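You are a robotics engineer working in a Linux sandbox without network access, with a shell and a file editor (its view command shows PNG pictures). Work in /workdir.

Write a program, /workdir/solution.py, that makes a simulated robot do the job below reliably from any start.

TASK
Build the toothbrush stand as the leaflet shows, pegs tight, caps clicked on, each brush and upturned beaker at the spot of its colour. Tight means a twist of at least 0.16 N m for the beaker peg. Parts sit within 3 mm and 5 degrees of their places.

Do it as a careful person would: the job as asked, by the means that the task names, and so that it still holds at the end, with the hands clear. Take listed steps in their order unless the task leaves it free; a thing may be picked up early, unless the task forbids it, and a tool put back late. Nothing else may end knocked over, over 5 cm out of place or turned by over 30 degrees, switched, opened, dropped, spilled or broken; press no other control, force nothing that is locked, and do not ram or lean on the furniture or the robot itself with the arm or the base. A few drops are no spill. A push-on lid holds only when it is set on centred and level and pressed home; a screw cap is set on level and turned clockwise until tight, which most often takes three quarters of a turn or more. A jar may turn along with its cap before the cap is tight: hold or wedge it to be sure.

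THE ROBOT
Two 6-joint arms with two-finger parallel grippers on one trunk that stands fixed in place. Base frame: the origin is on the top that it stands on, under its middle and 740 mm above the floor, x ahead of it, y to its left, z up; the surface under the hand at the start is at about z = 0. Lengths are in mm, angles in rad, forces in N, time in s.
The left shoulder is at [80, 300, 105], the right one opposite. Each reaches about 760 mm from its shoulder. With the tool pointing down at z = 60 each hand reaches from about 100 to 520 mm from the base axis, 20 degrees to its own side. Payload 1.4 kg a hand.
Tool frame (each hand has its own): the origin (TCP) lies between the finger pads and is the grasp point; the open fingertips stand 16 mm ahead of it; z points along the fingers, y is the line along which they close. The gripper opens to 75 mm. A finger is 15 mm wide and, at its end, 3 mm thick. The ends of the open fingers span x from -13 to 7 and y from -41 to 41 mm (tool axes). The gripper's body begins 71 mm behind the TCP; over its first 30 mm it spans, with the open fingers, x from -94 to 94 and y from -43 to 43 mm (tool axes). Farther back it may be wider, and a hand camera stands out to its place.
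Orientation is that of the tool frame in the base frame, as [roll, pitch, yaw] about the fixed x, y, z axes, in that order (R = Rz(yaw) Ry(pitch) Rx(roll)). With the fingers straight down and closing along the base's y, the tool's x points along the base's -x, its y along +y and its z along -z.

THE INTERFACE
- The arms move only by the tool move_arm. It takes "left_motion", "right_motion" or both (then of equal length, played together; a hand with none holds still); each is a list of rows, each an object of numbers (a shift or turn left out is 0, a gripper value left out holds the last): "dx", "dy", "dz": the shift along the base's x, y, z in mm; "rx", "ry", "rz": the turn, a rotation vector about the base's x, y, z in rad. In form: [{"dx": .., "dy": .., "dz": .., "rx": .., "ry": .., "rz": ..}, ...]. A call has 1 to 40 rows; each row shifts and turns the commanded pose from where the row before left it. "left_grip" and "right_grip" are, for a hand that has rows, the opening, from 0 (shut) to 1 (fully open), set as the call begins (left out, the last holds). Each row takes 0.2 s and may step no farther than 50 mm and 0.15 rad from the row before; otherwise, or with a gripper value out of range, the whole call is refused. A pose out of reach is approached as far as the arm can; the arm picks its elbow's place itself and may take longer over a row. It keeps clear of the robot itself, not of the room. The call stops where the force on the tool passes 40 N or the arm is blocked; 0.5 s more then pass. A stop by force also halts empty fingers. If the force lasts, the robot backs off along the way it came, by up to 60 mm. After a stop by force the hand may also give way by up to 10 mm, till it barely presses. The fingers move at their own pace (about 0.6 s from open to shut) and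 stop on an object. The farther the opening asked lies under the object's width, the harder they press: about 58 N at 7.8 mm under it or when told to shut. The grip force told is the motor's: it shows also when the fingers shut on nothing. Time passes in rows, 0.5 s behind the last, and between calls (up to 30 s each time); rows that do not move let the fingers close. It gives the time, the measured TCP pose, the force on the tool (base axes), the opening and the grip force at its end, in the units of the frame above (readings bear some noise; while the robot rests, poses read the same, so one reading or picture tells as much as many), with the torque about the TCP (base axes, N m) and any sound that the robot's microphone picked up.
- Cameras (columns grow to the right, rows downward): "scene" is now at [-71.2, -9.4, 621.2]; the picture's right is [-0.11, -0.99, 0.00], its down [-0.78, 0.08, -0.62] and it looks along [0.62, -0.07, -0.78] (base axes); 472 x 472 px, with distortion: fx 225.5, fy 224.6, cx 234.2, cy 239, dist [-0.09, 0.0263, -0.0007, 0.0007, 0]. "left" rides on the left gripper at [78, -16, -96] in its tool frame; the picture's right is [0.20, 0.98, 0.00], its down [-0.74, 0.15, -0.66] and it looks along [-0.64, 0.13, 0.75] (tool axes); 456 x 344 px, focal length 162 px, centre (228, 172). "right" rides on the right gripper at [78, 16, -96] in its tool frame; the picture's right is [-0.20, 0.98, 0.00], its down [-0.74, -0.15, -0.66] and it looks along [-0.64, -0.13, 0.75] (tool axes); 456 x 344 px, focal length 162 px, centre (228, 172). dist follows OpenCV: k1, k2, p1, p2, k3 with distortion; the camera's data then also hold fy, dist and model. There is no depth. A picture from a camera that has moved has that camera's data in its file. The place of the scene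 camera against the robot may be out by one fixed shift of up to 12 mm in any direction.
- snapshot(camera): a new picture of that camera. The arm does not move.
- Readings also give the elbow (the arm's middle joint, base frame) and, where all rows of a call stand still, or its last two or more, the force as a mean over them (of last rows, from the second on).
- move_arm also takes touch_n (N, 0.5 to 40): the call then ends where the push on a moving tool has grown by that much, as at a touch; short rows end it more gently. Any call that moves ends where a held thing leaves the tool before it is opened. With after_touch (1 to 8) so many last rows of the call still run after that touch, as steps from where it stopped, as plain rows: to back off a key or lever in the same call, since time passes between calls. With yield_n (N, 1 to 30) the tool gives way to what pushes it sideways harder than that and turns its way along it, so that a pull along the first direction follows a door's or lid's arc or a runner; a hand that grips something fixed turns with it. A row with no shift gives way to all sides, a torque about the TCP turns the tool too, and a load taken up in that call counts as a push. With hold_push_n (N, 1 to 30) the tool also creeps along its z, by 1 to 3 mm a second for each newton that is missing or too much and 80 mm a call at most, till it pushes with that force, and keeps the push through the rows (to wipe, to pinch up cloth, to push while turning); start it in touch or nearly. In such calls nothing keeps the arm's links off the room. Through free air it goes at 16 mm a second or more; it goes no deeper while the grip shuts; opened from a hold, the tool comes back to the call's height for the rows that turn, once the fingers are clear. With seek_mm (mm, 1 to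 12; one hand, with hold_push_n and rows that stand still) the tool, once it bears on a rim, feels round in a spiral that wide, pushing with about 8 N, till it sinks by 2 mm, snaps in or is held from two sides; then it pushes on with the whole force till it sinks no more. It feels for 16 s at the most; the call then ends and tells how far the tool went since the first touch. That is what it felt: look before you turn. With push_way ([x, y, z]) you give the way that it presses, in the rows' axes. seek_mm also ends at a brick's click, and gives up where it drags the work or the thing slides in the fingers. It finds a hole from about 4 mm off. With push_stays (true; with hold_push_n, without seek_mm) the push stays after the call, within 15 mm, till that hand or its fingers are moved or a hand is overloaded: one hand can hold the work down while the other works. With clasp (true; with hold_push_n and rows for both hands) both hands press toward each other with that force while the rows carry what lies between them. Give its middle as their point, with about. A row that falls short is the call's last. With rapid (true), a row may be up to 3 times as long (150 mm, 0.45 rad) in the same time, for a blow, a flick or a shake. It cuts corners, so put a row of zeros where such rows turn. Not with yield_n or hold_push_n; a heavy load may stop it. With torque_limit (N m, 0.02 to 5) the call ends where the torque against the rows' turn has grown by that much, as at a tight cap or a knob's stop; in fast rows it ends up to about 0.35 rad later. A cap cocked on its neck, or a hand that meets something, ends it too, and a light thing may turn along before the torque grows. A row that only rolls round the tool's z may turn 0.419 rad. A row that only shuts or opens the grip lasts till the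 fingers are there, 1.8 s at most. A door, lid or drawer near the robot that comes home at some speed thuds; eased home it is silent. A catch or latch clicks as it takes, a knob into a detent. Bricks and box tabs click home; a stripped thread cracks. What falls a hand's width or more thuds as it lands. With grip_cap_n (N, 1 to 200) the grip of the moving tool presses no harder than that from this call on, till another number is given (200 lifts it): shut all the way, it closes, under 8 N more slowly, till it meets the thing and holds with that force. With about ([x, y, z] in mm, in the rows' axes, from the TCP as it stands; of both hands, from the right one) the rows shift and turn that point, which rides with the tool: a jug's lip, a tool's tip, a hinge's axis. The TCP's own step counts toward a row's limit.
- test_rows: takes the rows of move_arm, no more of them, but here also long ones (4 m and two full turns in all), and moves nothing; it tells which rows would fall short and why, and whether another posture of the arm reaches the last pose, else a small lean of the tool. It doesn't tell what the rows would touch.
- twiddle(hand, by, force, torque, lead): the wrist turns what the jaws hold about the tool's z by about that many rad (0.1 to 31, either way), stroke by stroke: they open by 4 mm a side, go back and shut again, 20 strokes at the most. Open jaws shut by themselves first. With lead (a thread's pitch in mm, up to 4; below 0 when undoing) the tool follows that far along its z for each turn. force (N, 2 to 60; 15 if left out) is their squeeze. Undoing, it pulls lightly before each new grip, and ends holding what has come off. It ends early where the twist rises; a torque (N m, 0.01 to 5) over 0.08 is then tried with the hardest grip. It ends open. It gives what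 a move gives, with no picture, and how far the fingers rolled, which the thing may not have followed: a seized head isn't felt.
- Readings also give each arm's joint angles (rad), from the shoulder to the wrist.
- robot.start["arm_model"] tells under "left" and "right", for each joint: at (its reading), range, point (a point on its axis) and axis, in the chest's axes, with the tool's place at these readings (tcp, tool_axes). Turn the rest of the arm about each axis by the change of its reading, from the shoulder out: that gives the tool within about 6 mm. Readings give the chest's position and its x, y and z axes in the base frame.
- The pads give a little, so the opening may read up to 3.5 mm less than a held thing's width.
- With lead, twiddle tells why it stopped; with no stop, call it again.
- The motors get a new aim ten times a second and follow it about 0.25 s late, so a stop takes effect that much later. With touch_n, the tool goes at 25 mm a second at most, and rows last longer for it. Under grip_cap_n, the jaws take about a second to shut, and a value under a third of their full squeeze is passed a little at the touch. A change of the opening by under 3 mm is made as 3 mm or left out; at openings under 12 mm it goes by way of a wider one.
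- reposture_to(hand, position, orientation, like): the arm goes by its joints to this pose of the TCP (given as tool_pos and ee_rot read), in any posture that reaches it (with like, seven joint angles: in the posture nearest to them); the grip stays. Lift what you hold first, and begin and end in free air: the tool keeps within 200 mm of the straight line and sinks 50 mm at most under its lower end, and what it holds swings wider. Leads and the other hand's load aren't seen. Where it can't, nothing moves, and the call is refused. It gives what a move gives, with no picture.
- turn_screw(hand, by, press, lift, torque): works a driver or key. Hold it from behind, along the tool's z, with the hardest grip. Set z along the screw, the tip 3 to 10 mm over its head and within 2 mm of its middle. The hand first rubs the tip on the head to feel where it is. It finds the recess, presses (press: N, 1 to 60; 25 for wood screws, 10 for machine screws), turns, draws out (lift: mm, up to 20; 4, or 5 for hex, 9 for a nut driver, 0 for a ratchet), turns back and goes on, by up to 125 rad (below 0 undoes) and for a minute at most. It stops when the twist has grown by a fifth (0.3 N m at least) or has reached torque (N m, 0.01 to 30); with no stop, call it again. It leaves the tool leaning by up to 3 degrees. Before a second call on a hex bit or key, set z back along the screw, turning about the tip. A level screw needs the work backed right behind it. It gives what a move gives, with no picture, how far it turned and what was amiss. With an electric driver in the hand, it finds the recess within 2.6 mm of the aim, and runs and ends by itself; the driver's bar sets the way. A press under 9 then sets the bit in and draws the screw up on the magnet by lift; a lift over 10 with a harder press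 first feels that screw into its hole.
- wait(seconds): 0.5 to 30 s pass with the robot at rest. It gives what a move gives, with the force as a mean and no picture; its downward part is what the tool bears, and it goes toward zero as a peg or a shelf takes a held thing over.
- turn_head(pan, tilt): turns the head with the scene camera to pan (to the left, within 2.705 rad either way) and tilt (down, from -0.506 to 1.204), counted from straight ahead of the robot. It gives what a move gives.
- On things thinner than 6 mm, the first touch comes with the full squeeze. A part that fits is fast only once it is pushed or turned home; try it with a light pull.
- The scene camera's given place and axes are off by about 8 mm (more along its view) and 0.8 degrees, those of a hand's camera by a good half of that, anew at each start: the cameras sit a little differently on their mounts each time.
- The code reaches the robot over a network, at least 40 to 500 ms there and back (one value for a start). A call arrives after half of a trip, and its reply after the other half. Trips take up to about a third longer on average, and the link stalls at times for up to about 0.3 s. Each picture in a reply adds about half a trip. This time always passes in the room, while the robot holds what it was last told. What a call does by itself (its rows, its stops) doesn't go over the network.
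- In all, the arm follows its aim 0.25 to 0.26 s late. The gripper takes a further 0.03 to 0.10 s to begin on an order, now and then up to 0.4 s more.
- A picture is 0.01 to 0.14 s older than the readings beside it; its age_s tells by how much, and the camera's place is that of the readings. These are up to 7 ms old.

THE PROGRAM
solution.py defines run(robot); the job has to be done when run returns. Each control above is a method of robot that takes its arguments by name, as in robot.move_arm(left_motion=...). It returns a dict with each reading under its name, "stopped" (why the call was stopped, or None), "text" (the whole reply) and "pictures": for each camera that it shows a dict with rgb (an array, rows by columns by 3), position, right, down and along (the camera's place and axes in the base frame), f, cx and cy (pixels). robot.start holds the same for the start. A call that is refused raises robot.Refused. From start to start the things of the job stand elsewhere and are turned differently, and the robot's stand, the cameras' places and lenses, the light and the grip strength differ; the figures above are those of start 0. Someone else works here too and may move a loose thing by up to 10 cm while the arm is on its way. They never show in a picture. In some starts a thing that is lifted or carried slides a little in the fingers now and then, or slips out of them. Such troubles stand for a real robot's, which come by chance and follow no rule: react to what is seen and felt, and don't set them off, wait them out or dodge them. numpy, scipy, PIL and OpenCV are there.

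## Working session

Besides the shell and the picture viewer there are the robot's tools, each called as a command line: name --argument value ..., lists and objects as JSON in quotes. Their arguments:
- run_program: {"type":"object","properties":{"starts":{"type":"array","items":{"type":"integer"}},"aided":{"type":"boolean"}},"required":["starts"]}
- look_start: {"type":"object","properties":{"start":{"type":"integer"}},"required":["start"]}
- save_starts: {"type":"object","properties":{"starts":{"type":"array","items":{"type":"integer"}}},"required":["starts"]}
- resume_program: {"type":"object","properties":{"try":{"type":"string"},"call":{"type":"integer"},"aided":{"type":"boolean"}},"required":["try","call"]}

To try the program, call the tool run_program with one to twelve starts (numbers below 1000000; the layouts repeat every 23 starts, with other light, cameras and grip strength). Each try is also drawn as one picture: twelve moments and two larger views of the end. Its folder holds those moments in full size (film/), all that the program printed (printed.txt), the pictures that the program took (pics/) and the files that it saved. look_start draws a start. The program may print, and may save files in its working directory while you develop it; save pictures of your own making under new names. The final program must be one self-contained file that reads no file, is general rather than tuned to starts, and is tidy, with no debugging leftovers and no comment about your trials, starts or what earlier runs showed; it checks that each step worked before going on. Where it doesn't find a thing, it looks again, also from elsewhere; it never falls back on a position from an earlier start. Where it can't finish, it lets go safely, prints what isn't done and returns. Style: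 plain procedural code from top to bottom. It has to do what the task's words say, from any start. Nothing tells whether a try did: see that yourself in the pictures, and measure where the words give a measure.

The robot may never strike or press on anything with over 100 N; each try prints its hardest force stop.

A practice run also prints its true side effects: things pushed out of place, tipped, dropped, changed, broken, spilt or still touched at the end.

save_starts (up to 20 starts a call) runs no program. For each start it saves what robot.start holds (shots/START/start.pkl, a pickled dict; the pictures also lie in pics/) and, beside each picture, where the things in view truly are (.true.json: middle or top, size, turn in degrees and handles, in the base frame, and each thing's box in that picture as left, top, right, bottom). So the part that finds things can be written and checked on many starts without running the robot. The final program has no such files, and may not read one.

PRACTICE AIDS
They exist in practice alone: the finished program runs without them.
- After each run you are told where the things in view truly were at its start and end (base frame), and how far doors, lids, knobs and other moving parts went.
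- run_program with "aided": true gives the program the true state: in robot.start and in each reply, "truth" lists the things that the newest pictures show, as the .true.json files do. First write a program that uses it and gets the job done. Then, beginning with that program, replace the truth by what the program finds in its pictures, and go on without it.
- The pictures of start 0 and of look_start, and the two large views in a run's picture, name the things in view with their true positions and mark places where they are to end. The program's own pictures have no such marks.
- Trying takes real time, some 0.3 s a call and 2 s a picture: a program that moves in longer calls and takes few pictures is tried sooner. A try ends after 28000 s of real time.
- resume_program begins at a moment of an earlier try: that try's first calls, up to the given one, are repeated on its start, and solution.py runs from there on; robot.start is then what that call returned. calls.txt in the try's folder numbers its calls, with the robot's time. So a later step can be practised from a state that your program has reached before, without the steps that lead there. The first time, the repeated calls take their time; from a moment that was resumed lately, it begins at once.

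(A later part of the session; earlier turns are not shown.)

```bash
cd /workdir; cat src/k_steps.py
```

```text
# ---------------------------------------------------------------- taking and setting down

def look(arm, *first):
    """Looks with the hand, and before that with the other one if it keeps watch. Tells what the better picture shows."""
    helper = other_arm(arm)
    watched = study(snap(helper.side), first) if helper.watching else [None] * len(first)
    return [other or own for other, own in zip(watched, study(snap(arm.side), first))]


def set_gap(arm, gap, **options):
    send(arm, [arm.aim], gap, **options)


def relax(arm):
    """Aims the joints at where they are, so that the hand presses on nothing."""
    send(arm, [arm.joints + arm.lag.mean(0)])


def approach(move):
    """Brings the open fingers round a thing, looking at it twice on the way."""
    thing, arm = move.thing, move.arm
    planned = thing.pose @ move.grasp
    take_command(arm)
    go(arm, reach(arm, planned @ shift(z=-move.back)), move.opening)
    for back in (move.back, 12):
        if back < move.back:
            slide(arm, thing.pose @ move.grasp @ shift(z=-back))
        loosen(thing, 0.15 * play_of(thing))
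        if look(arm, thing)[0] is False and back == move.back:
            lose(thing, middle_of(thing))
            raise Setback("the %s is not where it was" % thing.name)
        miss = untwist(inv(planned) @ thing.pose @ move.grasp)
        if norm(miss[:3]) > 8 or norm(miss[3:]) > 0.15:
            back_off(arm, move.back - back)
            raise Setback("the %s lies elsewhere than thought" % thing.name)
    goal, lead = thing.pose @ move.grasp, np.zeros(3)
    for attempt in range(4):
        if attempt:
            slide(arm, shift(*lead) @ goal @ shift(z=-12))
        slide(arm, shift(*lead) @ goal, 4)
        miss = untwist(inv(tool_now(arm)) @ goal)
        print("    reach", miss[:3].round(1))  # dev
        if norm(miss[:3] / [2.5, 3.5, 3]) < 1:
            break
        lead += 0.4 * goal[:3, :3] @ np.clip(miss[:3], -6, 6)
    return miss


def pick(move):
    thing, arm = move.thing, move.arm
    thing.missed.append(move.key)
    reached = norm(approach(move)[:3]) < 6
    if reached:
        set_gap(arm, 0, grip_cap_n=thing.kind.squeeze)
    print("    gap", arm.gap, arm.reply[arm.side + "_grasp_force"])  # dev
    if not reached or not -4.5 < arm.gap - move.width < 3:
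        set_gap(arm, move.opening)
        back_off(arm, move.back)
        raise Setback("the fingers did not close on the %s" % thing.name)
    move.origin = Bag(goal=thing.pose, joint=thing.joint, support=thing.support)
    if thing.support:
        move.origin.goal = inv(thing.support.pose) @ thing.pose
    thing.haunts = [(end.support, end.goal, end.joint) for end in (move.origin, move) if end.support]
    pose = twist(untwist(inv(tool_now(arm)) @ thing.pose @ move.grasp) * [1, 0, 1, 0, 1, 0]) @ inv(move.grasp)
    spin = np.sqrt(world.covariance[thing.slot, thing.slot][5, 5]) * (thing.name in FIXTURES)
    believe(thing, pose, with_spin(adjoint(inv(pose)) * [0.8, 0.4, 0.8, 0.008, 0.008, 0.008], spin))
    arm.held, arm.move, thing.holder, thing.handled = thing, move, arm, True
    if not thing.engaged:
        slide(arm, shift(z=thing.joint.lift) @ tool_now(arm))
        check_held(arm)


def check_held(arm, slack=0.02):
    thing = arm.held
    loosen(thing, slack * play_of(thing))
    look(arm, thing)
    print("    held", untwist(thing.pose @ arm.move.grasp).round(3), arm.gap)  # dev


def hand_over(arm):
    """Counts the held thing as resting where it is now; if that is at its goal, then upright and at the goal's height."""
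    move, thing, joint = arm.move, arm.held, arm.move.joint
    pose, goal = tool_now(arm) @ thing.pose, goal_of(move)
    if np.abs(misses(arm)).max() < 5:
        pose = pose_of(goal[:3, :3], np.r_[middle_of(thing, pose)[:2] - middle_of(thing, goal)[:2], 0] + goal[:3, 3])
        root = doubt_of(pose, 1 + joint.play[0], 0.3 if joint.deep else 0.7, 0.008 + joint.play[1], 0.02 + joint.play[2], thing.points.mean(0))
    else:
        root = doubt_of(pose, 4, 4, 0.05, 0.05)
    arm.held = thing.holder = None
    believe(thing, pose, root, move.support)
    thing.joint, thing.stops = joint, move.stops


def let_go(arm):
    relax(arm)
    if arm.held:
        hand_over(arm)
    set_gap(arm, arm.move.opening)
    back_off(arm, arm.move.back)


# ---------------------------------------------------------------- fitting things into their places

def goal_of(move):
    return move.support.pose @ move.goal if move.support else move.goal


def tool_for(arm, height):
    """The tool's pose that has the held thing at a height over its goal."""
    return shift(z=height) @ goal_of(arm.move) @ inv(arm.held.pose)


def misses(arm):
    """Where the held thing's ends are, counted from where the goal has them."""
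    ends = arm.move.joint.ends
    return carry(tool_now(arm) @ arm.held.pose, ends) - carry(goal_of(arm.move), ends)


def height(arm):
    return misses(arm)[:, 2].max()


def bring(arm, lift):
    """Carries the held thing to a height over its goal, which may have been moved meanwhile."""
    for _ in range(4):
        go(arm, reach(arm, tool_for(arm, lift)))
        check_held(arm)
        if norm((true_frames(arm, reach(arm, tool_for(arm, lift)))[6] - tool_now(arm))[:3, 3]) < 12:
            return
    raise Setback("could not bring the %s over its place" % arm.held.name)


def keep_watch(arm):
    """Posts the other hand where its camera sees from the side how the held thing goes in, if there is such a place."""
    helper, goal, lift = other_arm(arm), goal_of(arm.move), arm.move.joint.lift
    tools = np.array([tool_for(arm, height) for height in (lift, lift / 2, 0)] + [tool_for(arm, 0) @ shift(z=-arm.move.back)])
    stations = joints_for(arm, tools, 0.3)
    points = carry(goal, [(0, 0, z) for z in np.linspace(0, lift + 50, 9)])
    options = np.concatenate([lookouts(helper, points[2:-2], distance) for distance in (230, 290)])
    for station in stations[~np.isnan(stations[:, 0])]:
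        options = options[clearance(helper, options, FULL_GAP, beside=station) > 20] if len(options) else options

    def worth(joints):
        ray = points[4] - (true_frames(helper, joints)[6] @ helper.mount.pose)[:3, 3]
        seen = in_view(helper, joints, points, stations[0]).mean() + in_view(helper, joints, points[:5], stations[2]).mean()
        return seen * (0.5 + abs(unit(ray) @ tools[0, :3, Y])) / (300 + norm(ray))

    for joints in sorted(options[:150], key=worth, reverse=True)[:4]:
        try:
            drive(helper, joints)
        except NoWay:
            continue
        helper.watching = True
        print("    watch %d options, worth %.2f" % (len(options), 500 * worth(joints)), (true_frames(helper, joints)[6] @ helper.mount.pose)[:3, 3].round())  # dev
        return


def draw_out(arm, rim):
    if misses(arm)[:, 2].min() < rim - 2:
        press(arm, shift(z=rim + 4) @ goal_of(arm.move), [0, 0, 0], 4)
    slide(arm, tool_for(arm, rim + 7), 4, free=False)


def tip_in(arm, rim):
    """The dish dips a corner into the recess, slides to the end wall, lowers its long edge and slides to the side wall."""
    goal, (length, width, _) = goal_of(arm.move), arm.held.points.max(0)
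    for end, side in RANDOM.permutation([(-1, -1), (-1, 1), (1, -1), (1, 1)]):
        corner = shift(length * end, width * side)
        poses = [goal @ shift(-back * end, -aside * side, rim - 3) @ corner @ turn(Y, end * pitch) @ turn(X, -side * 0.12) @ inv(corner)
                 for back, aside, pitch in ((6, 4, 0.05), (0, 4, 0.05), (0, 4, 0), (0, 0, 0))]
        if not np.isnan(joints_for(arm, np.array(poses) @ inv(arm.held.pose), lean=0)).any():
            break
    slide(arm, shift(z=8) @ poses[0] @ inv(arm.held.pose))
    slide(arm, poses[0] @ inv(arm.held.pose), 2, free=False)
    state(arm, "entry %d %d" % (end, side))  # dev
    for pose, force in zip(poses[1:] + [goal], [(1.2, 0, -1.5), (0.9, 0, -2), (0, 1.6, -2), (0, 0.6, -3)]):
        press(arm, pose, goal[:3, :3] @ (np.array(force) * [end, side, 1]))
        state(arm, "tip")  # dev


def pass_rim(arm, rim):
    """Tries an opening, along a widening spiral, until the held thing goes in.

    Where it lands on something firm, the landing shows how far the arm strays. The pins sway and show nothing.
    """
    move, joint, lead, phase = arm.move, arm.move.joint, np.zeros(3), RANDOM.uniform(0, 2 * PI)
    long, firm = len(joint.ends) > 1, joint is not JOINTS["bridge"] and joint is not JOINTS["cap"]
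    depth = 6 if joint.deep else 3.5
    for attempt in range(8 if joint is JOINTS["dish"] else 16):
        if attempt:
            draw_out(arm, rim)
        else:
            slide(arm, tool_for(arm, rim + 6))
        if long or attempt % 2 == 0:
            check_held(arm)
        stray = carry(turn(Z, phase + 2.4 * attempt), [joint.spiral * np.sqrt(attempt), 0, 0])
        if joint is JOINTS["dish"]:
            tip_in(arm, rim)
        else:
            swoop(arm, shift(*lead + stray) @ tool_for(arm, rim), goal_of(move)[:3, 3] + [0, 0, rim], depth + 2 * joint.deep)
        if long and height(arm) < rim - 0.5:
            check_held(arm, 0.25)
        state(arm, "peck")  # dev
        lead -= 0.6 * firm * np.clip(misses(arm).mean(0) - stray, -3, 3) * [1, 1, 0]
        if rim - depth - 0.5 < height(arm) < (rim - 1.5 if joint is JOINTS["bridge"] else np.inf):
            press(arm, shift(*stray) @ shift(z=rim - depth - 2.5) @ goal_of(move), [0, 0, -1])
            if long and height(arm) < rim - 2:
                check_held(arm, 0.1)
            state(arm, "rub")  # dev
        if height(arm) < rim - depth:
            return
    draw_out(arm, rim)
    raise Setback("the %s does not go in" % arm.held.name)


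def set_down(arm):
    slide(arm, tool_for(arm, 8))
    slide(arm, tool_for(arm, -1.5), 2.5, free=False)
    state(arm, "down")  # dev


def centre(arm):
    """Lands a loosely fitting thing, and lands it anew until it is in the middle of its play."""
    def miss():
        return (carry(tool_now(arm) @ arm.held.pose, pivot) - carry(goal_of(arm.move), pivot * [0, 0, 1])) * [1, 1, 0]

    pivot = np.array(arm.move.joint.pivot, float)
    lead = -goal_of(arm.move)[:3, :2] @ pivot[:2]
    slide(arm, tool_for(arm, 7))
    check_held(arm)
    if norm(miss()) > 8:
        raise Setback("the %s is not in its place" % arm.held.name)
    for _ in range(8):
        swoop(arm, shift(*lead) @ tool_for(arm, 0), carry(goal_of(arm.move), pivot), 2)
        lead -= 0.25 * np.clip(miss(), -3, 3)
        state(arm, "centre %s" % miss().round(1))  # dev
        check_held(arm)
        lead -= 0.2 * np.clip(miss(), -3, 3)
        state(arm, "      seen %s" % miss().round(1))  # dev
        if norm(miss()) < 1 and height(arm) < 3 or norm(miss()) > 8:
            break


def push_home(arm):
    for force in (2, 4, 7):
        press(arm, goal_of(arm.move), [0, 0, -force])
        state(arm, "home")  # dev
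        if height(arm) < 1.5:
            break


def click_on(arm):
    for force in (7, 14, 19, 24, 29, 35, 42):
        if not arm.clicked:
            press(arm, goal_of(arm.move), [0, 0, -force], 4)
            state(arm, "click")  # dev
    press(arm, goal_of(arm.move), [0, 0, -2], 3)
    print("clicked", arm.clicked, height(arm).round(1))  # dev
    if not (arm.clicked or arm.held.engaged):
        raise Setback("the cap does not click on")


def round_peg(arm, angles):
    """The postures that have the hand on the peg, turned clockwise by some angles."""
    return joints_for(arm, goal_of(arm.move) @ turn(Z, -angles) @ shift(z=1) @ arm.move.grasp, 0.02, 0.05)


def turn_peg(arm, angles, force):
    """Turns the peg while pressing on it, which keeps the foot from turning along. Gives the twist."""
    rub(arm, round_peg(arm, angles), goal_of(arm.move)[:3, 3], force)
    print("    turn %.2f twist %.2f gap %.1f" % (angles[-1], arm.reply[arm.side + "_wrist_torque"][Z], arm.gap), ((tool_now(arm) @ inv(arm.move.grasp) @ shift(z=88))[:3, 3] - carry(goal_of(arm.move), [0, 0, 88])).round(1), np.round(arm.reply[arm.side + "_force"]), "t=%.0f" % world.robot.time)  # dev
    return arm.reply[arm.side + "_wrist_torque"][Z]


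def stroke_of(arm):
    """The angles through which the hand has room to turn round the peg."""
    angles = np.arange(-30, 31) * 0.135
    path = round_peg(arm, angles)
    free = ~np.isnan(path[:, 0])
    free[free] = clearance(arm, path[free], arm.move.opening, ignoring=arm.move.thing) > 0
    runs = label(free)[0]
    angles = angles[free & (runs == runs[np.argmin(np.abs(angles) + 10 * ~free)])]
    if len(angles) < 7:
        raise Setback("no room to turn the peg")
    return angles


def grip_peg(arm, squeeze):
    set_gap(arm, 0, grip_cap_n=squeeze)
    if arm.gap < arm.move.width - 6:
        raise Setback("the fingers did not close on the peg")


def tighten(arm, start):
    """Turns on in small steps with the hardest grip. True once the peg bears well over the twist that is asked."""
    grip_peg(arm, 200)
    return any(turn_peg(arm, np.array([angle]), 13) > 3.5 * TIGHT for angle in start + 0.045 * np.arange(1, 14))


def screw_on(arm):
    """Runs the peg down stroke by stroke, in a grip that slips when it seats, and then tightens it."""
    move, angles = arm.move, stroke_of(arm)
    stroke, turned, snug, twists = angles[angles > 0], 0, False, []
    while turned < 2 * THREAD:
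        if snug or turned > 1.1 * THREAD:
            if tighten(arm, angles[0]):
                return
            stroke, turned = stroke[5:], turned + 0.6
        grip_peg(arm, 15)
        for part in np.array_split(stroke, 1 + len(stroke) // 16) if len(stroke) else []:
            twists.append(turn_peg(arm, part, 5))
            turned += 0.135 * len(part)
            snug = twists[-1] > min(np.median(twists) + 0.09, 2 * TIGHT) or arm.gap < move.width - 4
            if snug:
                break
        send(arm, [arm.joints + arm.lag.mean(0)] * 2, move.opening)
        path = round_peg(arm, angles)
        glide(arm, path[:1 + travel(path, arm.joints).argmin()][::-1])
        if turned < 8:
            look(arm)
            glide(arm, round_peg(arm, angles[:1]))
        stroke = angles[1:]
    raise Setback("the peg does not get tight")


def deliver(arm):
    thing, joint = arm.held, arm.move.joint
    arm.clicked = False
    if not thing.engaged:
        bring(arm, joint.lift)
    if joint.deep:
        keep_watch(arm)
    for rim in [] if thing.engaged else joint.rims:
        pass_rim(arm, rim)
    if joint is JOINTS["cap"]:
        click_on(arm)
    elif joint is JOINTS["peg"]:
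        if thing.engaged:
            arm.move.goal = arm.move.origin.goal
        press(arm, goal_of(arm.move), [0, 0, -3])
        hand_over(arm)
        thing.engaged = True
        try:
            screw_on(arm)
        except Setback:
            let_go(arm)
            raise
    elif joint.play[0] < 0.8:
        push_home(arm)
    elif arm.move.place is None:
        set_down(arm)
    else:
        centre(arm)
    let_go(arm)


# ---------------------------------------------------------------- the job

def sits(thing, sideways, yaw=PI):
    """Whether a thing, as last seen, sits upright at its place on the foot, to within some mm and rad.

    A brush that stands straight is kept near enough by its holes.
    """
    rest = named("foot")[0].pose @ thing.place
    miss, lean = middle_of(thing) - middle_of(thing, rest), norm(thing.pose[:3, Z] - rest[:3, Z])
    turned = abs(untwist(inv(rest) @ thing.pose)[5]) if thing.kind.symmetry == 1 else 0
    if yaw < PI: print("placed", thing.name, thing.paint, miss.round(1), "%.3f yaw %.2f" % (lean, untwist(inv(rest) @ thing.pose)[5]), thing.sighting and "q %.2f" % thing.sighting.quality, "t=%.0f" % world.robot.time)  # dev
    if thing.name == "brush" and lean < 0.02:
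        sideways = max(sideways, 3)
    return norm(miss[:2]) < sideways and abs(miss[Z]) < 4.5 and lean < 0.085 and turned < yaw


def check_placed(thing):
    """Opens a place again if a second look bears out that the thing sits badly. A loose part may need only setting right."""
    limits = (2.1, 0.11) if thing.joint.deep and thing.tries < 4 else (4.5, 1.0)
    if sits(thing, *limits):
        return
    loosen(thing, 0.3 * play_of(thing))
    seen = look_closely(thing)
    if seen and sits(thing, *limits):
        return
    thing.engaged = seen and thing.joint.deep and sits(thing, 6)
    if thing.engaged and not plan(thing, thing.place, 0):
        return print("The %s %s sits off centre, out of the hands' reach." % (thing.paint, thing.name))
    thing.place = None
    raise Setback("the %s does not sit right" % thing.name)


def finish(move):
    """Takes the held thing to its goal and looks whether it sits there, unless its click or its twist has shown that."""
    thing, arm, joint = move.thing, move.arm, move.joint
    deliver(arm)
    if joint is JOINTS["cap"] or joint is JOINTS["peg"]:
        thing.place, thing.engaged = move.place, True
    elif not (look(arm, thing)[0] or look_closely(thing)):
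        lose(thing, middle_of(thing))
        raise Setback("the %s is not where it was set down" % thing.name)
    elif move.place is not None:
        thing.place, thing.engaged, thing.tries = move.place, True, thing.tries + 1
        check_placed(thing)
    if move.place is not None and joint.play[0] < 0.8:
        believe(thing, goal_of(move), doubt_of(goal_of(move), joint.play[0], 0.2, *joint.play[1:]), move.support)
    if move.place is not None or move.goal is not move.origin.goal:
        thing.missed = []
    park(other_arm(arm))


def carry_on(arm):
    """After a setback with a thing in the hand: tries once more, then puts it back, and at last just lets go."""
    move = arm.move
    move.retries += 1
    if move.retries > 3 or arm.held.engaged:
        return let_go(arm)
    if move.retries > 1:
        move.thing.failed += [move.end_key] * (move.place is not None)
        move.goal, move.joint, move.support = move.origin.goal, move.origin.joint, move.origin.support
        move.place, move.stops = None, []
    finish(move)


def open_tasks():
    """The things that could go to the open places of the first step that has any."""
    for step in world.steps:
        tasks = [(thing, place) for name, paint, place in step if not any(thing.place is place for thing in named(name))
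                 for thing in named(name) if thing.place is None and paint in (None, thing.paint)]
        if tasks:
            return tasks
    return []


def inspect():
    """Looks the stand over from both sides. The places of loose parts that have shifted are open again."""
    parts = named("beaker") + named("brush")
    for thing in parts:
        loosen(thing, doubt_of(thing.pose, 1, 0, 0.015, 0.05, thing.points.mean(0)))
    for arm in world.arms:
        calibrate(arm, 1)
    for thing in parts:
        check_placed(thing)


def advance():
    """Makes the next move of the job. False when none is left."""
    study(snap("scene"))
    for arm in world.arms:
        if arm.held:
            carry_on(arm)
            return True
    explore(world.things)
    if not open_tasks():
        inspect()
    if not open_tasks():
        return False
    move = choose(open_tasks())
    print("move", move.thing.name, move.thing.paint, move.arm.side, "tilt %.0f cost %.1f" % (np.degrees(move.tilt), move.cost), goal_of(move)[:3, 3].round(), "t=%.0f" % world.robot.time)  # dev
    pick(move)
    finish(move)
    foot = named("foot")[0]
    loosen(foot, doubt_of(foot.pose, 0.2, 0, 0, 0.001))
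    return True


def build():
    setbacks = 0
    while setbacks < PATIENCE:
        checkpoint()  # dev
        try:
            if not advance():
                return
        except (Setback, world.robot.Refused) as setback:
            print("Setback:", setback)
            setbacks += 1
    raise Setback("too many setbacks")


def withdraw():
    """Sets down what is still held and takes both hands away from the stand."""
    for arm in 3 * world.arms:
        try:
            if arm.held:
                arm.move.retries = max(arm.move.retries, 1)
                carry_on(arm)
            park(arm)
        except (Setback, world.robot.Refused) as setback:
            print("Setback:", setback)


def places():
    """The steps of the leaflet: each a list of a kind of thing, its paint if that matters, and its place on the foot."""
    brushes, beakers = linear_sum_assignment(-world.spots[:4, :4])[1], linear_sum_assignment(-world.spots[4:, 4:])[1] + 4
    return [[("dish", None, shift(z=14.5))], [("post", None, shift(x, 0, 7.5)) for x in (-SOCKET_X, SOCKET_X)],
            [("bridge", None, shift(z=100.8))], [("cap", None, shift(x, 0, 112.8)) for x in (-SOCKET_X, SOCKET_X)],
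            [("peg", None, shift(x, 0, FOOT_TOP)) for x in (-STUD_X, STUD_X)],
            [("beaker", paint, shift(SPOTS[k, 0], 0, 32.6)) for paint, k in zip(SPOT_PAINTS[4:], beakers)],
            [("brush", paint, shift(SPOTS[k, 0], 0, BRUSH_Z)) for paint, k in zip(SPOT_PAINTS, brushes)]]
```

```bash
cd /workdir; cat src/b_parts.py src/f_find.py; cat dev/st.py dev/tail.py
```

```text
# ---------------------------------------------------------------- the parts

# Ranges of red-over-blue, greenness and lightness, as logarithms taken against the table.
PAINTS = {
    "table": [(-0.06, 0.05), (-0.02, 0.02), (-0.8, 0.6)],
    "cream": [(0.37, 0.55), (0.0, 0.06), (-0.8, 0.9)],
    "white": [(0.24, 0.35), (-0.01, 0.03), (-0.3, 0.9)],
    "paper": [(0.33, 0.45), (-0.01, 0.03), (-0.3, 0.9)],
    "dark": [(-0.1, 0.45), (-0.1, 0.1), (-4.0, -0.62)],
    "wood": [(0.68, 1.05), (0.02, 0.15), (-1.5, 0.5)],
    "green": [(0.05, 0.3), (0.27, 0.5), (-1.2, 0.5)],
    "orange": [(1.08, 2.0), (0.0, 0.18), (-1.2, 0.7)],
    "yellow": [(1.0, 2.5), (0.27, 0.85), (-1.2, 0.7)],
    "pink": [(0.35, 0.7), (-0.45, -0.22), (-0.6, 0.7)],
    "red": [(0.95, 2.0), (-0.7, -0.28), (-1.4, 0.3)],
}
MODEL_ERROR = np.array([0.15, 0.15, 0.15, 0.0015, 0.0015, 0.0015])
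TIGHT, THREAD, SPARE, PATIENCE = 0.16, 8 * PI, 7.0, 30
FOOT_TOP, SOCKET_X, STUD_X, BRUSH_X, BRUSH_Z = 20.5, 86.0, 145.3, (-54, -18, 18, 54), 17.7

SPOTS = np.array([(x, -31.8, FOOT_TOP) for x in BRUSH_X] + [(x, -36.3, FOOT_TOP) for x in (-STUD_X, STUD_X)])
SPOT_PAINTS = ["red", "yellow", "pink", "dark", "green", "orange"]

FOOT = [box(0, 0, 0.5, FOOT_TOP, 359.7, 89.6), patch(0, 0, FOOT_TOP, 141.4, 33.25)] \
    + [disc(x, -31.8, FOOT_TOP, 13.6) for x in BRUSH_X] \
    + [solid for side in (-1, 1) for solid in (
        patch(side * SOCKET_X, 0, FOOT_TOP, 12.7, 12.7), disc(side * STUD_X, -36.3, FOOT_TOP, 12.8),
        cone(side * STUD_X, 0, FOOT_TOP, 31, 6, 6, "blind"))]
LEAFLET = [loft(*[[(x, -96, 0), (x, 57, 265), (x, -93, 0)] for x in (-210, 210)], "smooth"),
           loft(*[[(x, -90, 0), (x, 50, 250), (x, 96, 0)] for x in (-150, 150)], "blind")]
HOLDER = [box(0, 0, 0.5, 20, 109.7, 39.9)]
RACK = [box(0, 0, 0.5, 50, 168.2, 39.7)]
DISH = [box(0, 0, 0.5, 18.2, 140, 32)] + [disc(x, 0, 18.2, 15.3) for x in BRUSH_X]
POST = [box(0, 0, 0, 13, 12, 12), cone(0, 0, 13, 93.3, 18.7, 18.7), cone(0, 0, 93.3, 114.3, 8.85, 8.85)]
BRIDGE = [box(0, 0, 0.5, 12, 203.7, 33.65)] + [disc(x, 0, 12, 16.55) for x in BRUSH_X] \
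    + [disc(x, 0, 12, 9.3) for x in (-SOCKET_X, SOCKET_X)]
CAP = [cone(0, 0, 0.5, 16.5, 20.6, 20.9)]
PEG = [cone(0, 0, 0, 12.2, 27.85, 27.85), cone(0, 0, 12.2, 82.5, 11.6, 11.6), cone(0, 0, 82.5, 94.9, 34.8, 34.8)]
BEAKER = [cone(0, 0, 0, 82.7, 55.65, 47.1, "smooth"), cone(0, 0, 82.7, 86.4, 47.1, 43.4, "smooth")]
BRUSH = [cone(0, 0, 3.4, 97, 11.4, 11.4, "smooth"), cone(0, 0, 0.8, 3.4, 8.6, 11.4, "smooth"),
         faint(cone(0, 0, 97, 119.9, 11.4, 11.4, "smooth")), cone(0, 0, 119.9, 156.1, 11.4, 3.5, "smooth"),
         faint(box(0, 0.65, 156.1, 185, 10.5, 2.6, "smooth")), box(0, -6.5, 157, 183, 10, 11, "blind"),
         faint(box(-0.22, -5.95, 97.4, 118.6, 5.55, 0.7, "mark"))]


def lying(lower_radius, upper_radius, span, start=0.0):
    """A round thing on its side, resting on two rims that are span apart; the lower one is at height start on it."""
    return shift(z=lower_radius * np.cos(np.arctan2(upper_radius - lower_radius, span))) \
        @ turn(Y, PI / 2 - np.arctan2(upper_radius - lower_radius, span)) @ shift(z=-start)


def upside_down(height):
    return shift(z=height) @ turn(X, PI)


def surface_points(solids, spacing):
    """Points along all edges of the solids, thinned out to about the given spacing."""
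    points = []
    for solid in solids:
        for start, end in solid.corners[solid.edges[:, :2]] if solid.role != "mark" else []:
            points += list(np.linspace(start, end, 2 + int(norm(end - start) / spacing)))
    kept = [points[0]]
    for point in points:
        if norm(kept - point, axis=1).min() > 0.6 * spacing:
            kept.append(point)
    return np.array(kept)


def kind(solids, symmetry, rests=(), spacing=9.0, coarse=1, holds=(), turns=24, squeeze=200, vague=0.0):
    """A kind of thing. It looks the same in symmetry many turns about its z, and starts in the first of its rests.

    Each hold is (x, z, width, reach, cost): a point of the thing that comes between the pads, reach mm ahead of the TCP.
    One picture leaves the distance of a thin thing vague by a share of it.
    """
    return Bag(solids=solids, symmetry=symmetry, rests=list(rests) or [shift()], coarse=coarse, holds=holds, turns=turns,
               squeeze=squeeze, vague=vague, grasps=None,
               points=surface_points(solids[:1] if coarse > 1 else solids, spacing))


KINDS = {
    "foot": kind(FOOT, 1, spacing=25),
    "leaflet": kind(LEAFLET, 1, spacing=40, coarse=15),
    "rack": kind(RACK, 2),
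    "holder": kind(HOLDER, 2),
    "dish": kind(DISH, 2, holds=[(x, 13, 32, 10, abs(x) / 100) for x in (0, -30, 30, -58, 58)], turns=2),
    "post": kind(POST, 4, [lying(9.4, 9.4, 80) @ turn(Z, roll) for roll in np.arange(6) * PI / 12],
                 holds=[(0, 75, 19, 4, 0), (0, 75, 19, 8, 1.5)]),
    "bridge": kind(BRIDGE, 2, holds=[(x, 8, 34, 10, abs(x) / 100) for x in (0, -36, 36, -68, 68)], turns=2),
    "cap": kind(CAP, 24, holds=[(0, 10, 21, 9, 0)]),
    "peg": kind(PEG, 24, [lying(14, 18, 82.5), shift(), upside_down(94.9)],
                holds=[(0, 88.7, 35.5, 4, 0), (0, 88.7, 35.5, -3, 0), (0, 45, 12, 8, 0)]),
    "beaker": kind(BEAKER, 24, [shift(), lying(27.8, 23.5, 82.7), upside_down(86.4)], holds=[(0, 66, 49, 4, 0)],
                   squeeze=14, vague=0.004),
    "brush": kind(BRUSH, 1, [lying(5.7, 5.7, 100) @ turn(Z, roll) for roll in (0, PI)],
                  holds=[(0, 113, 11.5, 6, 0), (0, 113, 11.5, 9, 1.5)], vague=0.03),
}
INVENTORY = [("foot", "cream"), ("leaflet", "paper"), ("rack", "wood"), ("holder", "wood"), ("post", "wood"),
             ("post", "wood"), ("brush", "red"), ("brush", "yellow"), ("brush", "pink"), ("brush", "dark"),
             ("bridge", "wood"), ("dish", "white"), ("beaker", "green"), ("beaker", "orange"), ("peg", "white"),
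             ("peg", "white"), ("cap", "dark"), ("cap", "dark")]
FIXTURES = {"post": ("holder", (-28, 28), 7.0), "brush": ("rack", (-60, -20, 20, 60), 4.8)}


def joint(rims=(), ends=((0, 0, 0),), tilts=(-0.3, 0.6), care=0.5, play=(0.3, 0.003, 0.03), spiral=0.5, pivot=None):
    """How a thing goes into its place.

    Its ends pass rims at these heights over the place, with the hand tilted to it by no more than tilts. Let go,
    it rests with some play: sideways, in tilt and in yaw. A deep joint is a loose one that is entered far from the hand;
    the thing stands best in it with its pivot on the joint's axis.
    """
    return Bag(rims=rims, lift=max([24] + [rim + 14 for rim in rims]), ends=np.array(ends, float), tilts=tilts, care=care,
               play=play, spiral=spiral, deep=pivot is not None, pivot=pivot)


JOINTS = {
    "table": joint(tilts=(-PI, PI), care=0, play=(1, 0.01, 0.02)),
    "holder": joint([13], tilts=(-PI, PI), care=0),
    "rack": joint([46], tilts=(-0.3, 1.35), care=0, play=(1, 0.02, 0.1), spiral=0.8, pivot=(0, 1, 0)),
    "dish": joint([6], [(-70, 0, 0), (70, 0, 0)], play=(0.5, 0.003, 0.005)),
    "post": joint([13], tilts=(-0.55, 1.35)),
    "bridge": joint([21], [(-SOCKET_X, 0, 0), (SOCKET_X, 0, 0)], play=(0.5, 0.003, 0.004), spiral=0.8),
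    "cap": joint([9], play=(0.5, 0.01, 0), spiral=0.9),
    "peg": joint([10.5], tilts=(0, 0)),
    "beaker": joint([84], tilts=(-0.6, 1.35), play=(1, 0, 0), spiral=1.5, pivot=(0, 0, 85)),
    "brush": joint([94.8, 15], tilts=(-0.3, 1.35), care=1.5, play=(1, 0.015, 0.12), spiral=1.2, pivot=(0, 1.2, 10)),
}


# ---------------------------------------------------------------- finding things and keeping track of them

def root_of(covariance):
    values, vectors = np.linalg.eigh(covariance)
    return vectors * np.sqrt(np.maximum(values, 0))


def convincing(sighting):
    return sighting is not None and sighting.quality > 0.6 and sighting.count >= 10 and sighting.surprise < 6


def merit(sighting):
    return sighting.count / 4 - sighting.surprise ** 2 / 2 if sighting else 0


def weight_of(sighting):
    return sighting.count * sighting.quality ** 3 if sighting else 0


def play_of(thing):
    """The root of the covariance of a slip in the fingers or of a nudge."""
    if thing.holder:
        root = with_spin(adjoint(inv(thing.pose)) * [4, 0.3, 4, 0.02, 0.12, 0.02], 0.2 * (thing.name == "brush"))
        return root * (0.3 if thing.engaged else 1)
    return doubt_of(thing.pose, 4, 0.5 * (not thing.engaged), 0.02, 0.08 * (thing.kind.symmetry < 24 or abs(thing.pose[2, 2]) < 0.9), thing.points.mean(0))


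def track(thing, view, doubtful=0.45):
    """Looks for a thing where it is expected. True if seen, False if it is not there, None if it is out of sight."""
    pose, slopes = expected(thing, view)
    scenery = stage(view)
    edges = visible_edges(view, scenery, thing, pose)
    if edges.telling.sum() < 11:
        return None
    covariance = slopes @ world.covariance @ slopes.T + np.diag(2 * thing.coarse * MODEL_ERROR) ** 2 + vagueness(thing, pose)
    sighting = fit(view, scenery, thing, pose, root_of(covariance))
    play = None
    if thing.loose and view.arm and not (convincing(sighting) and sighting.surprise < 3 and sighting.quality > 0.8):
        root = play_of(thing)
        shifted = fit(view, scenery, thing, pose, root_of(covariance + root @ root.T))
        if convincing(shifted) and merit(shifted) > merit(sighting) + 4:
            sighting, play = shifted, root
    thing.sighting = sighting
    if thing.loose and not (thing.holder or thing.engaged) and not (sighting and sighting.quality > doubtful) \
            and find_again(thing, view, 1.5 * weight_of(sighting)):
        return True
    if not convincing(sighting):
        return False
    if play is not None:
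        print("    shifted", thing.name, untwist(inv(pose) @ sighting.best).round(2))  # dev
        loosen(thing, play)
    absorb_sighting(thing, view, sighting)
    return True


def unexplained(view, scenery):
    """The pixels that show neither the robot nor a known thing."""
    height, width = view.rgb.shape[:2]
    grid = np.stack(np.meshgrid(np.arange(1, width, 3), np.arange(1, height, 3)), -1)
    rays = rays_of(view, grid.reshape(-1, 2))
    covered = (first_hits(scenery.things, rays)[1] >= 0) | behind_arms(scenery, 2000 * rays)
    covered = cv2.resize(covered.reshape(grid.shape[:2]).astype(np.uint8), None, fx=3, fy=3, interpolation=cv2.INTER_NEAREST)
    return np.pad(cv2.dilate(covered, np.ones((5, 5))) == 0, (0, 2), "edge")[:height, :width]


def on_level(view, pixels, height):
    """Where the rays through pixels come down to a height; far away if they do not."""
    eye = eye_of(view)[0]
    ways = rays_of(view, pixels) @ eye[:3, :3].T
    return eye[:3, 3] + ways * (eye[2, 3] - height) / np.maximum(-ways[..., 2:], 1e-3)


def guesses(thing, view, free, rests):
    """For each patch of a thing's paint and each way it can rest, the poses on the table that fill the patch best."""
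    to_eye, size = inv(eye_of(view)[0]), np.sort(np.ptp(thing.points, axis=0))
    mask = cv2.morphologyEx(((likeness(view, thing.paint) > 0.5) & free).astype(np.uint8), cv2.MORPH_OPEN, np.ones((2, 2)))
    mask = binary_fill_holes(cv2.morphologyEx(mask, cv2.MORPH_CLOSE, np.ones((3, 3))))
    evidence = np.pad(np.float32(np.where(mask, 1, -1 * free))[1:-1, 1:-1], 1)
    _, _, stats, middles = cv2.connectedComponentsWithStats(mask.astype(np.uint8))
    yaws = np.arange(72) * PI / 36
    for area, middle in zip(stats[1:, 4], middles[1:]):
        for rest in rests:
            points = carry(rest, thing.points)
            centre = points.mean(0)
            spot = on_level(view, middle, centre[2])
            if not over_table(spot) or not 0.12 < area * (carry(to_eye, spot)[2] / view.focal[0]) ** 2 / size[1:].prod() < 4:
                continue
            slides = RANDOM.normal(size=(2, 80, 72)) * size[2] * np.linspace(0, 0.2, 80)[:, None]
            poses = shift(spot[0] + slides[0], spot[1] + slides[1]) @ turn(Z, yaws) @ shift(*-centre[:2])
            spokes = (points - centre)[::1 + len(points) // 40]
            inner, outer = (lookup(evidence, pixels_of(view, carry(to_eye @ poses.reshape(-1, 4, 4), centre + scale * spokes)))
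                            .reshape(80, 72, -1) for scale in (0.85, 1.2))
            scores = np.where(inner.mean(2) > 0.1, inner.mean(2) - 0.3 * (outer > 0.5).mean(2), -np.inf)
            period = 2 * PI / (thing.kind.symmetry if abs(rest[2, 2]) > 0.9 else 1)
            for _ in range(3):
                k = np.unravel_index(scores.argmax(), scores.shape)
                if scores[k] > -np.inf:
                    yield poses[k] @ rest
                scores[:, np.abs((yaws - yaws[k[1]] + period / 2) % period - period / 2) < 0.5] = -np.inf


def map_table(view):
    """Adds what a picture shows of the table top to its known outline."""
    mask = cv2.erode((likeness(view, "table") > 0.6).astype(np.uint8), np.ones((3, 3)))
    _, labels, stats, _ = cv2.connectedComponentsWithStats(mask)
    rows, columns = np.nonzero(np.isin(labels, np.flatnonzero(stats[:, 4] > 1500)) & (mask > 0))
    points = on_level(view, np.c_[columns, rows][::7], 0)[:, :2]
    points = np.r_[world.table, points[norm(points, axis=1) < 1200]].astype(np.float32)
    world.table = cv2.convexHull(points)[:, 0]


def over_table(point, margin=-10):
    """Whether a point is on the table and about within reach."""
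    return cv2.pointPolygonTest(world.table, (float(point[0]), float(point[1])), True) > margin \
        and min(norm(point[:2] - arm.shoulder[:2, 3]) for arm in world.arms) < 720


def try_guesses(thing, view, poses, least, fixture=None):
    """Puts a thing at the pose that the picture bears out best, if it bears out any."""
    scenery, to_eye, results = stage(view), inv(eye_of(view)[0]), []
    middle, size = thing.points.mean(0), np.ptp(thing.points, axis=0).max()
    for pose in poses:
        root = doubt_of(pose, 1, 0.5, 0.03, 0.1) if fixture else doubt_of(pose, 3 + size / 20, thing.coarse, 0.015, 0.1, middle)
        eye_slopes = adjoint(inv(pose)) @ eye_of(view)[1]
        if not fixture:
            root = root_of(root @ root.T + eye_slopes @ world.covariance @ eye_slopes.T)
        sighting = fit(view, scenery, thing, to_eye @ pose, root)
        if convincing(sighting) and sighting.share > 0.25 and weight_of(sighting) > least:
            results.append((weight_of(sighting), inv(to_eye) @ sighting.best, pose, sighting))
    if not results:
        return False
    _, pose, guess, thing.sighting = max(results, key=lambda result: result[0])
    if fixture:
        believe(thing, guess, doubt_of(guess, 0.8, 0.3, 0.02, 0.15 if thing.handled and thing.name == "brush" else 0.01), fixture)
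    else:
        level = shift(*carry(pose, middle)[:2]) @ turn(Z, untwist(pose @ inv(guess))[5]) @ shift(*-carry(guess, middle)[:2]) @ guess
        flat, angular = abs(level[2, 2]) < 0.9, thing.kind.symmetry < 24
        believe(thing, level, with_spin(doubt_of(level, 30, 0.2, 0.002, 0.3 * (angular or flat), middle), 0.25 * flat * angular))
    absorb_sighting(thing, view, thing.sighting)
    return True
"""st.py run n1 n2 ...: replays saved studies and draws the overlay after each"""
from h import *
S=load()
def restore(f):
    import __main__
    st,(cam,pic),first=pickle.load(open(f,'rb'))
    S.world.__dict__.update(st);S.world.covariance=S.world.covariance.astype(float)
    if np.ndim(pic['rgb'])<3: pic['rgb']=cv2.imdecode(pic['rgb'],1)
    for t in S.world.things:
        t.kind=S.KINDS[t.name];t.solids,t.points=t.kind.solids,t.kind.points
    for t in S.world.fixed:
        for x in t.solids: x.faint=False
    cov=S.world.covariance.copy();err=[a.errors.copy() for a in S.world.arms]
    v=S.view_of(cam,pic);S.world.covariance=cov
    for a,e in zip(S.world.arms,err): a.errors=e
    return v,first
if __name__=='__main__':
    A=dict(a.split('=') for a in sys.argv[2:] if '=' in a);ims=[]
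    sc=int(A.get('sc',2));x0,y0,x1,y1=map(int,A.get('crop','60,0,400,240').split(','))
    for n in [a for a in sys.argv[2:] if '=' not in a]:
        v,first=restore('/workdir/runs/%s/st_%04d.pkl'%(sys.argv[1],int(n)))
        if 'pre' not in A: S.study(v,first)
        im=overlay(S,v,sc) if 'raw' not in A else cv2.resize(v.rgb.astype(np.uint8),None,fx=sc,fy=sc,interpolation=cv2.INTER_CUBIC)
        im=im[y0*sc:y1*sc,x0*sc:x1*sc].copy();cv2.putText(im,n,(4,14),0,.5,(255,255,255));ims.append(im)
    c=int(A.get('cols',2));ims+=[ims[0]*0]*(-len(ims)%c)
    cv2.imwrite('/workdir/v/st.png',np.vstack([np.hstack(ims[i:i+c]) for i in range(0,len(ims),c)])[...,::-1])


# ---- development harness
import pickle, time, traceback, os
np.set_printoptions(precision=3, suppress=True, linewidth=200)


class Counted:
    def __init__(self, robot, calls):
        self.robot, self.calls, self.start, self.Refused, self.time, self.truth, self.picture = robot, calls, robot.start, robot.Refused, 0, {}, None

    def __getattr__(self, name):
        def call(**kw):
            reply = getattr(self.robot, name)(**kw)
            self.calls += 1
            self.time = reply.get("time_s", self.time)
            if name != "snapshot" and (reply.get("stopped") or extra(reply)):
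                print("      #%d %s" % (self.calls, name), reply.get("stopped"), extra(reply))
            if name == "snapshot":
                self.picture = (kw["camera"], reply["pictures"][kw["camera"]])
            if reply.get("truth"):
                self.truth = reply["truth"]
            return reply
        return call


def extra(reply):
    return [l for l in reply["text"].split("\n") if l and not l.startswith(("left_", "right_", "left joints", "right joints", "time_s", "chest", "head pan", "truth", "stops so"))]


def checkpoint():
    robot, world.robot = world.robot, None
    saved = [(t, t.kind, t.solids, t.points, t.sighting) for t in world.things]
    for t in world.things:
        t.kind = t.solids = t.points = t.sighting = None
    pickle.dump((world.__dict__, RANDOM.bit_generator.state), open("cp_%04d.pkl" % robot.calls, "wb"))
    for t, *rest in saved:
        t.kind, t.solids, t.points, t.sighting = rest
    world.robot = robot
    print("== checkpoint", robot.calls, "t=%.0f" % robot.time, "cpu=%.0f" % time.process_time())


_study = study


def study(view, first=()):
    robot, world.robot = world.robot, None
    if robot.picture and KEEP and (robot.picture[0] != "scene" or robot.calls < 40):
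        saved = [(t, t.kind, t.solids, t.points, t.sighting) for t in world.things]
        for t in world.things:
            t.kind = t.solids = t.points = t.sighting = None
        rgb = np.array(robot.picture[1]["rgb"], np.uint8)
        if robot.picture[0] != "scene":
            rgb[270:] = 30
        picture = dict(robot.picture[1], rgb=cv2.imencode(".png", rgb)[1])
        replies = [arm.reply for arm in world.arms]
        for arm in world.arms:
            arm.reply = {k: v for k, v in arm.reply.items() if k != "pictures"}
        pickle.dump((dict(world.__dict__, covariance=world.covariance.astype(np.float32)), (robot.picture[0], picture), list(first)), open("st_%04d.pkl" % robot.calls, "wb"))
        for arm, reply in zip(world.arms, replies):
            arm.reply = reply
        for t, *rest in saved:
            t.kind, t.solids, t.points, t.sighting = rest
    world.robot = robot
    print("#%d" % robot.calls, end="")
    return _study(view, first)


def restore(state):
    world.__dict__.update(state)
    for thing in world.things:
        thing.kind = KINDS[thing.name]
        thing.solids, thing.points = thing.kind.solids, thing.kind.points


def report():
    for thing in world.things:
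        if thing.pose is not None and not thing.holder:
            print("  at", thing.name, thing.paint, carry(thing.pose, (thing.points.max(0) + thing.points.min(0)) / 2).round(1), np.degrees(np.arctan2(thing.pose[1, 0], thing.pose[0, 0])).round(1))


_run = run


def run(robot):
    try:
        if RESUME:
            saved = pickle.load(open(RESUME, "rb"))
            restore(saved[0])
            if len(saved) == 2:
                RANDOM.bit_generator.state = saved[1]
            world.robot = Counted(robot, int(RESUME[-8:-4]))
            resume()
        else:
            _run(Counted(robot, 0))
    except SystemExit:
        print("ABORT")
    except BaseException:
        print(traceback.format_exc()[-900:])
    print("END t=%.0f cpu=%.0f" % (world.robot.time, time.process_time()))
    if REPORT:
        report()


def resume():
    build()
    withdraw()


_advance = advance
MADE = [0, 0]


def advance():
    if MADE[0] >= LIMIT or MADE[1] >= SETBACKS:
        raise SystemExit
    MADE[0] += 1
    MADE[1] += 1
    result = _advance()
    MADE[1] -= 1
    return result


LOG = open("log.txt", "w", buffering=1)
GLIDES = open("glides.txt", "w", buffering=1)
_print = print


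def print(*a, file=None, **k):
    if file:
        return _print(*a, file=file, **k)
    _print(*a, file=LOG, **k)
    if not str(a[0]).startswith((" ", "#", "==")):
        _print(*a, **k)


def state(arm, tag):
    goal = goal_of(arm.move)
    print("    %s" % tag, (untwist(inv(goal) @ tool_now(arm) @ arm.held.pose) * [1, 1, 1, 1e3, 1e3, 1e3]).round(1), np.round(arm.reply[arm.side + "_force"]), "t=%.0f" % world.robot.time)
```

```bash
cd /workdir; cat dev/h.py | head -60; cat dev/t17.py; grep -n "Setback\|^move\|checkpoint" runs/032_start103/log.txt | head -50; grep -n "Setback\|^move\|checkpoint" runs/032_start107/log.txt | head -40; ls runs/032_start103
```

```text
import sys,glob,pickle,json,time,numpy as np,cv2
sys.path.insert(0,'/workdir/dev')
from mont import mont,snaps
np.set_printoptions(precision=2,suppress=True,linewidth=200)
def source(): return ''.join(open(f).read() for f in sorted(glob.glob('/workdir/src/*.py')))
def load():
    import types
    m=types.ModuleType('sol');open('/tmp/sol_cat.py','w').write(source());exec(compile(source(),'/tmp/sol_cat.py','exec'),m.__dict__);return m
def overlay(m,view,sc=2,balls=False,crop=None):
    im=cv2.resize(view.rgb.astype(np.uint8),None,fx=sc,fy=sc,interpolation=cv2.INTER_CUBIC);s=m.stage(view)
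    for t,p in s.things:
        if t.paint is None or t.name in('mast','pedestal'): continue
        e=m.visible_edges(view,s,t,p)
        if not len(e.pixels): continue
        off,f=m.match_edges(view,t.paint,e,1.5)
        for uv,o,k in zip(e.pixels,off,f): cv2.circle(im,tuple(map(int,np.round((uv+.5)*sc-.5))),1 if sc>2 else 0,(0,255,0) if k and abs(o)<.8 else (255,0,0),-1)
    if balls:
        for c,r in zip(s.centres,s.radii):
            if c[2]>30: cv2.circle(im,tuple(map(int,(m.pixels_of(view,c)+.5)*sc)),int(r/np.linalg.norm(c)*view.focal[0]*sc*np.linalg.norm(c)/c[2]),(255,255,0),1)
    return im[:int(crop*sc)] if crop else im
from fake import *
def setup(s,seed,upto):
  m,v=truth_world(s);W=m.world;foot=m.named('foot')[0];W.spots=np.eye(6);R=np.random.default_rng(seed*100+s)
  if seed:
    for a in W.arms: a.errors[:6]=R.normal(size=6)*[.008,.012,.02,.04,.015,.04]
  for step in m.places()[:upto]:
    for (n,p,pl),t in zip(step,m.named(step[0][0])): t.pose=foot.pose@pl;t.place=pl;t.handled=True
  W.steps=m.places()[upto:upto+1]
  return m,W,foot
def show(m,t,pose,joint):
    S=m.site(t,pose,joint,None);g=m.grasps_of(t.kind)
    for k in (0,1): print('   ',m.world.arms[k].side,' '.join('%d:%.1f(%d)'%(np.degrees(g.tilt[i]).round(),S.costs[k,i].min(),(S.costs[k,i]<99).sum()) for i in range(len(g.tilt)) if S.costs[k,i].min()<99))
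def why(m,a,J,gap,ign=None):
    c,r=m.robot_balls(a,J,m.hand_balls(a,gap));o=[]
    for ob in m.obstacles():
        if ob is ign: continue
        d=m.distances(c,ob)-r
        if ob is a.pedestal: d[:len(m.LINK_BALLS)]=99
        if d.min()<28: o.append('%s %d:%.0f'%(ob.name,d.argmin(),d.min()))
    return o
if __name__=='__main__':
  m,W,foot=setup(9,0,5)
  for t,pl in m.open_tasks():
    print(t.paint,t.pose[:3,3]);show(m,t,t.pose,t.joint);print('  place');show(m,t,foot.pose@pl,m.JOINTS[t.name])
  t=m.named('beaker')[0];a=W.arms[0];g=m.grasps_of(t.kind)
  for i in (26,28,30,32):
    for j in range(24):
        J=m.joints_for(a,t.pose@g.poses[i,j],-.03)
        if not np.isnan(J).any(): print(np.degrees(g.tilt[i]).round(),j,J,m.clearance(a,[J],63,ignoring=t),why(m,a,J,63,t))
15:== checkpoint 25 t=58 cpu=11
17:move dish white left tilt 0 cost 7.3 [255. -62.  14.] t=58
41:== checkpoint 53 t=107 cpu=14
43:move post wood left tilt 0 cost 5.7 [256.  23.   7.] t=107
70:== checkpoint 87 t=161 cpu=19
72:move post wood left tilt 22 cost 5.9 [ 255. -148.    7.] t=161
91:== checkpoint 111 t=203 cpu=22
93:move bridge wood right tilt 0 cost 6.7 [256. -62. 101.] t=203
118:== checkpoint 142 t=254 cpu=27
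120:move cap dark right tilt 0 cost 7.4 [ 255. -148.  113.] t=254
141:== checkpoint 171 t=301 cpu=32
143:move cap dark left tilt 0 cost 7.4 [256.  23. 113.] t=301
161:== checkpoint 195 t=342 cpu=36
163:move peg white left tilt 68 cost 15.2 [390.  70.   0.] t=342
174:== checkpoint 213 t=385 cpu=54
176:move peg white left tilt 0 cost 8.5 [256.  83.  20.] t=385
204:== checkpoint 270 t=547 cpu=59
206:move cap dark right tilt 0 cost 7.6 [ 255. -148.  113.] t=547
219:== checkpoint 290 t=579 cpu=62
221:move cap dark left tilt 0 cost 7.9 [256.  24. 113.] t=579
235:== checkpoint 312 t=620 cpu=63
239:Setback: no way to take the peg to its place
240:== checkpoint 317 t=628 cpu=65
244:Setback: no way to take the peg to its place
245:== checkpoint 322 t=634 cpu=66
249:Setback: no way to take the peg to its place
250:== checkpoint 327 t=639 cpu=67
254:Setback: no way to take the peg to its place
255:== checkpoint 332 t=645 cpu=69
259:Setback: no way to take the peg to its place
260:== checkpoint 337 t=650 cpu=70
264:Setback: no way to take the peg to its place
265:== checkpoint 342 t=656 cpu=71
269:Setback: no way to take the peg to its place
270:== checkpoint 347 t=661 cpu=72
274:Setback: no way to take the peg to its place
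275:== checkpoint 352 t=667 cpu=74
279:Setback: no way to take the peg to its place
280:== checkpoint 357 t=672 cpu=75
284:Setback: no way to take the peg to its place
285:== checkpoint 362 t=677 cpu=76
289:Setback: no way to take the peg to its place
290:== checkpoint 367 t=682 cpu=78
294:Setback: no way to take the peg to its place
295:== checkpoint 372 t=688 cpu=79
299:Setback: no way to take the peg to its place
300:== checkpoint 377 t=694 cpu=80
304:Setback: no way to take the peg to its place
305:== checkpoint 382 t=699 cpu=82
309:Setback: no way to take the peg to its place
18:== checkpoint 27 t=77 cpu=20
20:move dish white left tilt -7 cost 7.4 [214. 197.  15.] t=77
43:== checkpoint 53 t=131 cpu=22
45:move post wood left tilt 0 cost 5.8 [275. 258.   8.] t=131
64:== checkpoint 76 t=184 cpu=29
66:move post wood left tilt 15 cost 5.8 [153. 137.   7.] t=184
84:== checkpoint 100 t=234 cpu=31
86:move bridge wood left tilt 0 cost 6.6 [214. 197. 101.] t=234
104:== checkpoint 121 t=274 cpu=35
106:move cap dark left tilt 0 cost 7.4 [153. 137. 112.] t=274
127:== checkpoint 148 t=332 cpu=39
129:move cap dark left tilt 0 cost 7.3 [275. 258. 113.] t=332
149:== checkpoint 173 t=382 cpu=42
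151:move peg white left tilt -52 cost 14.8 [240. 490.   0.] t=382
153:Setback: the peg is not where it was
154:== checkpoint 177 t=407 cpu=60
156:move peg white left tilt -45 cost 14.7 [240. 400.   0.] t=407
169:== checkpoint 197 t=468 cpu=81
171:move peg white left tilt 0 cost 8.1 [318. 300.  21.] t=468
200:== checkpoint 256 t=654 cpu=86
202:Setback: no way to take the peg to its place
203:== checkpoint 257 t=654 cpu=87
205:Setback: no way to take the peg to its place
206:== checkpoint 258 t=654 cpu=89
208:Setback: no way to take the peg to its place
209:== checkpoint 259 t=654 cpu=90
211:Setback: no way to take the peg to its place
212:== checkpoint 260 t=654 cpu=91
214:Setback: no way to take the peg to its place
215:== checkpoint 261 t=654 cpu=92
217:Setback: no way to take the peg to its place
218:== checkpoint 262 t=654 cpu=94
220:Setback: no way to take the peg to its place
221:== checkpoint 263 t=654 cpu=95
223:Setback: no way to take the peg to its place
224:== checkpoint 264 t=654 cpu=96
226:Setback: no way to take the peg to its place
227:== checkpoint 265 t=654 cpu=98
229:Setback: no way to take the peg to its place
230:== checkpoint 266 t=654 cpu=99
calls.txt
cp_0025.pkl
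cp_0053.pkl
cp_0087.pkl
cp_0111.pkl
cp_0142.pkl
cp_0171.pkl
cp_0195.pkl
cp_0213.pkl
cp_0270.pkl
cp_0290.pkl
cp_0312.pkl
cp_0317.pkl
cp_0322.pkl
cp_0327.pkl
cp_0332.pkl
cp_0337.pkl
cp_0342.pkl
cp_0347.pkl
cp_0352.pkl
cp_0357.pkl
cp_0362.pkl
cp_0367.pkl
cp_0372.pkl
cp_0377.pkl
cp_0382.pkl
cp_0387.pkl
film
film.png
glides.txt
log.txt
pics
printed.txt
solution.py
st_0003.pkl
st_0006.pkl
st_0008.pkl
st_0010.pkl
st_0012.pkl
st_0014.pkl
st_0015.pkl
st_0018.pkl
st_0020.pkl
st_0022.pkl
st_0024.pkl
st_0025.pkl
st_0026.pkl
st_0030.pkl
st_0032.pkl
st_0036.pkl
st_0038.pkl
st_0040.pkl
st_0047.pkl
st_0053.pkl
st_0057.pkl
st_0059.pkl
st_0063.pkl
st_0065.pkl
st_0067.pkl
st_0074.pkl
st_0081.pkl
st_0087.pkl
st_0091.pkl
st_0093.pkl
st_0097.pkl
st_0099.pkl
st_0101.pkl
st_0111.pkl
st_0116.pkl
st_0118.pkl
st_0122.pkl
st_0124.pkl
st_0126.pkl
st_0128.pkl
st_0131.pkl
st_0135.pkl
st_0137.pkl
st_0142.pkl
st_0146.pkl
st_0148.pkl
st_0158.pkl
st_0160.pkl
st_0162.pkl
st_0176.pkl
st_0178.pkl
st_0182.pkl
st_0184.pkl
st_0186.pkl
st_0199.pkl
st_0201.pkl
st_0205.pkl
st_0207.pkl
st_0213.pkl
st_0217.pkl
st_0219.pkl
st_0223.pkl
st_0225.pkl
st_0227.pkl
st_0235.pkl
st_0275.pkl
st_0277.pkl
st_0295.pkl
st_0297.pkl
st_0315.pkl
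st_0317.pkl
st_0320.pkl
st_0322.pkl
st_0325.pkl
st_0327.pkl
st_0330.pkl
st_0332.pkl
st_0335.pkl
st_0337.pkl
st_0340.pkl
st_0342.pkl
st_0345.pkl
st_0347.pkl
st_0350.pkl
st_0352.pkl
st_0355.pkl
st_0357.pkl
st_0360.pkl
st_0362.pkl
st_0365.pkl
st_0367.pkl
st_0370.pkl
st_0372.pkl
st_0375.pkl
st_0377.pkl
st_0380.pkl
st_0382.pkl
st_0385.pkl
st_0387.pkl
```

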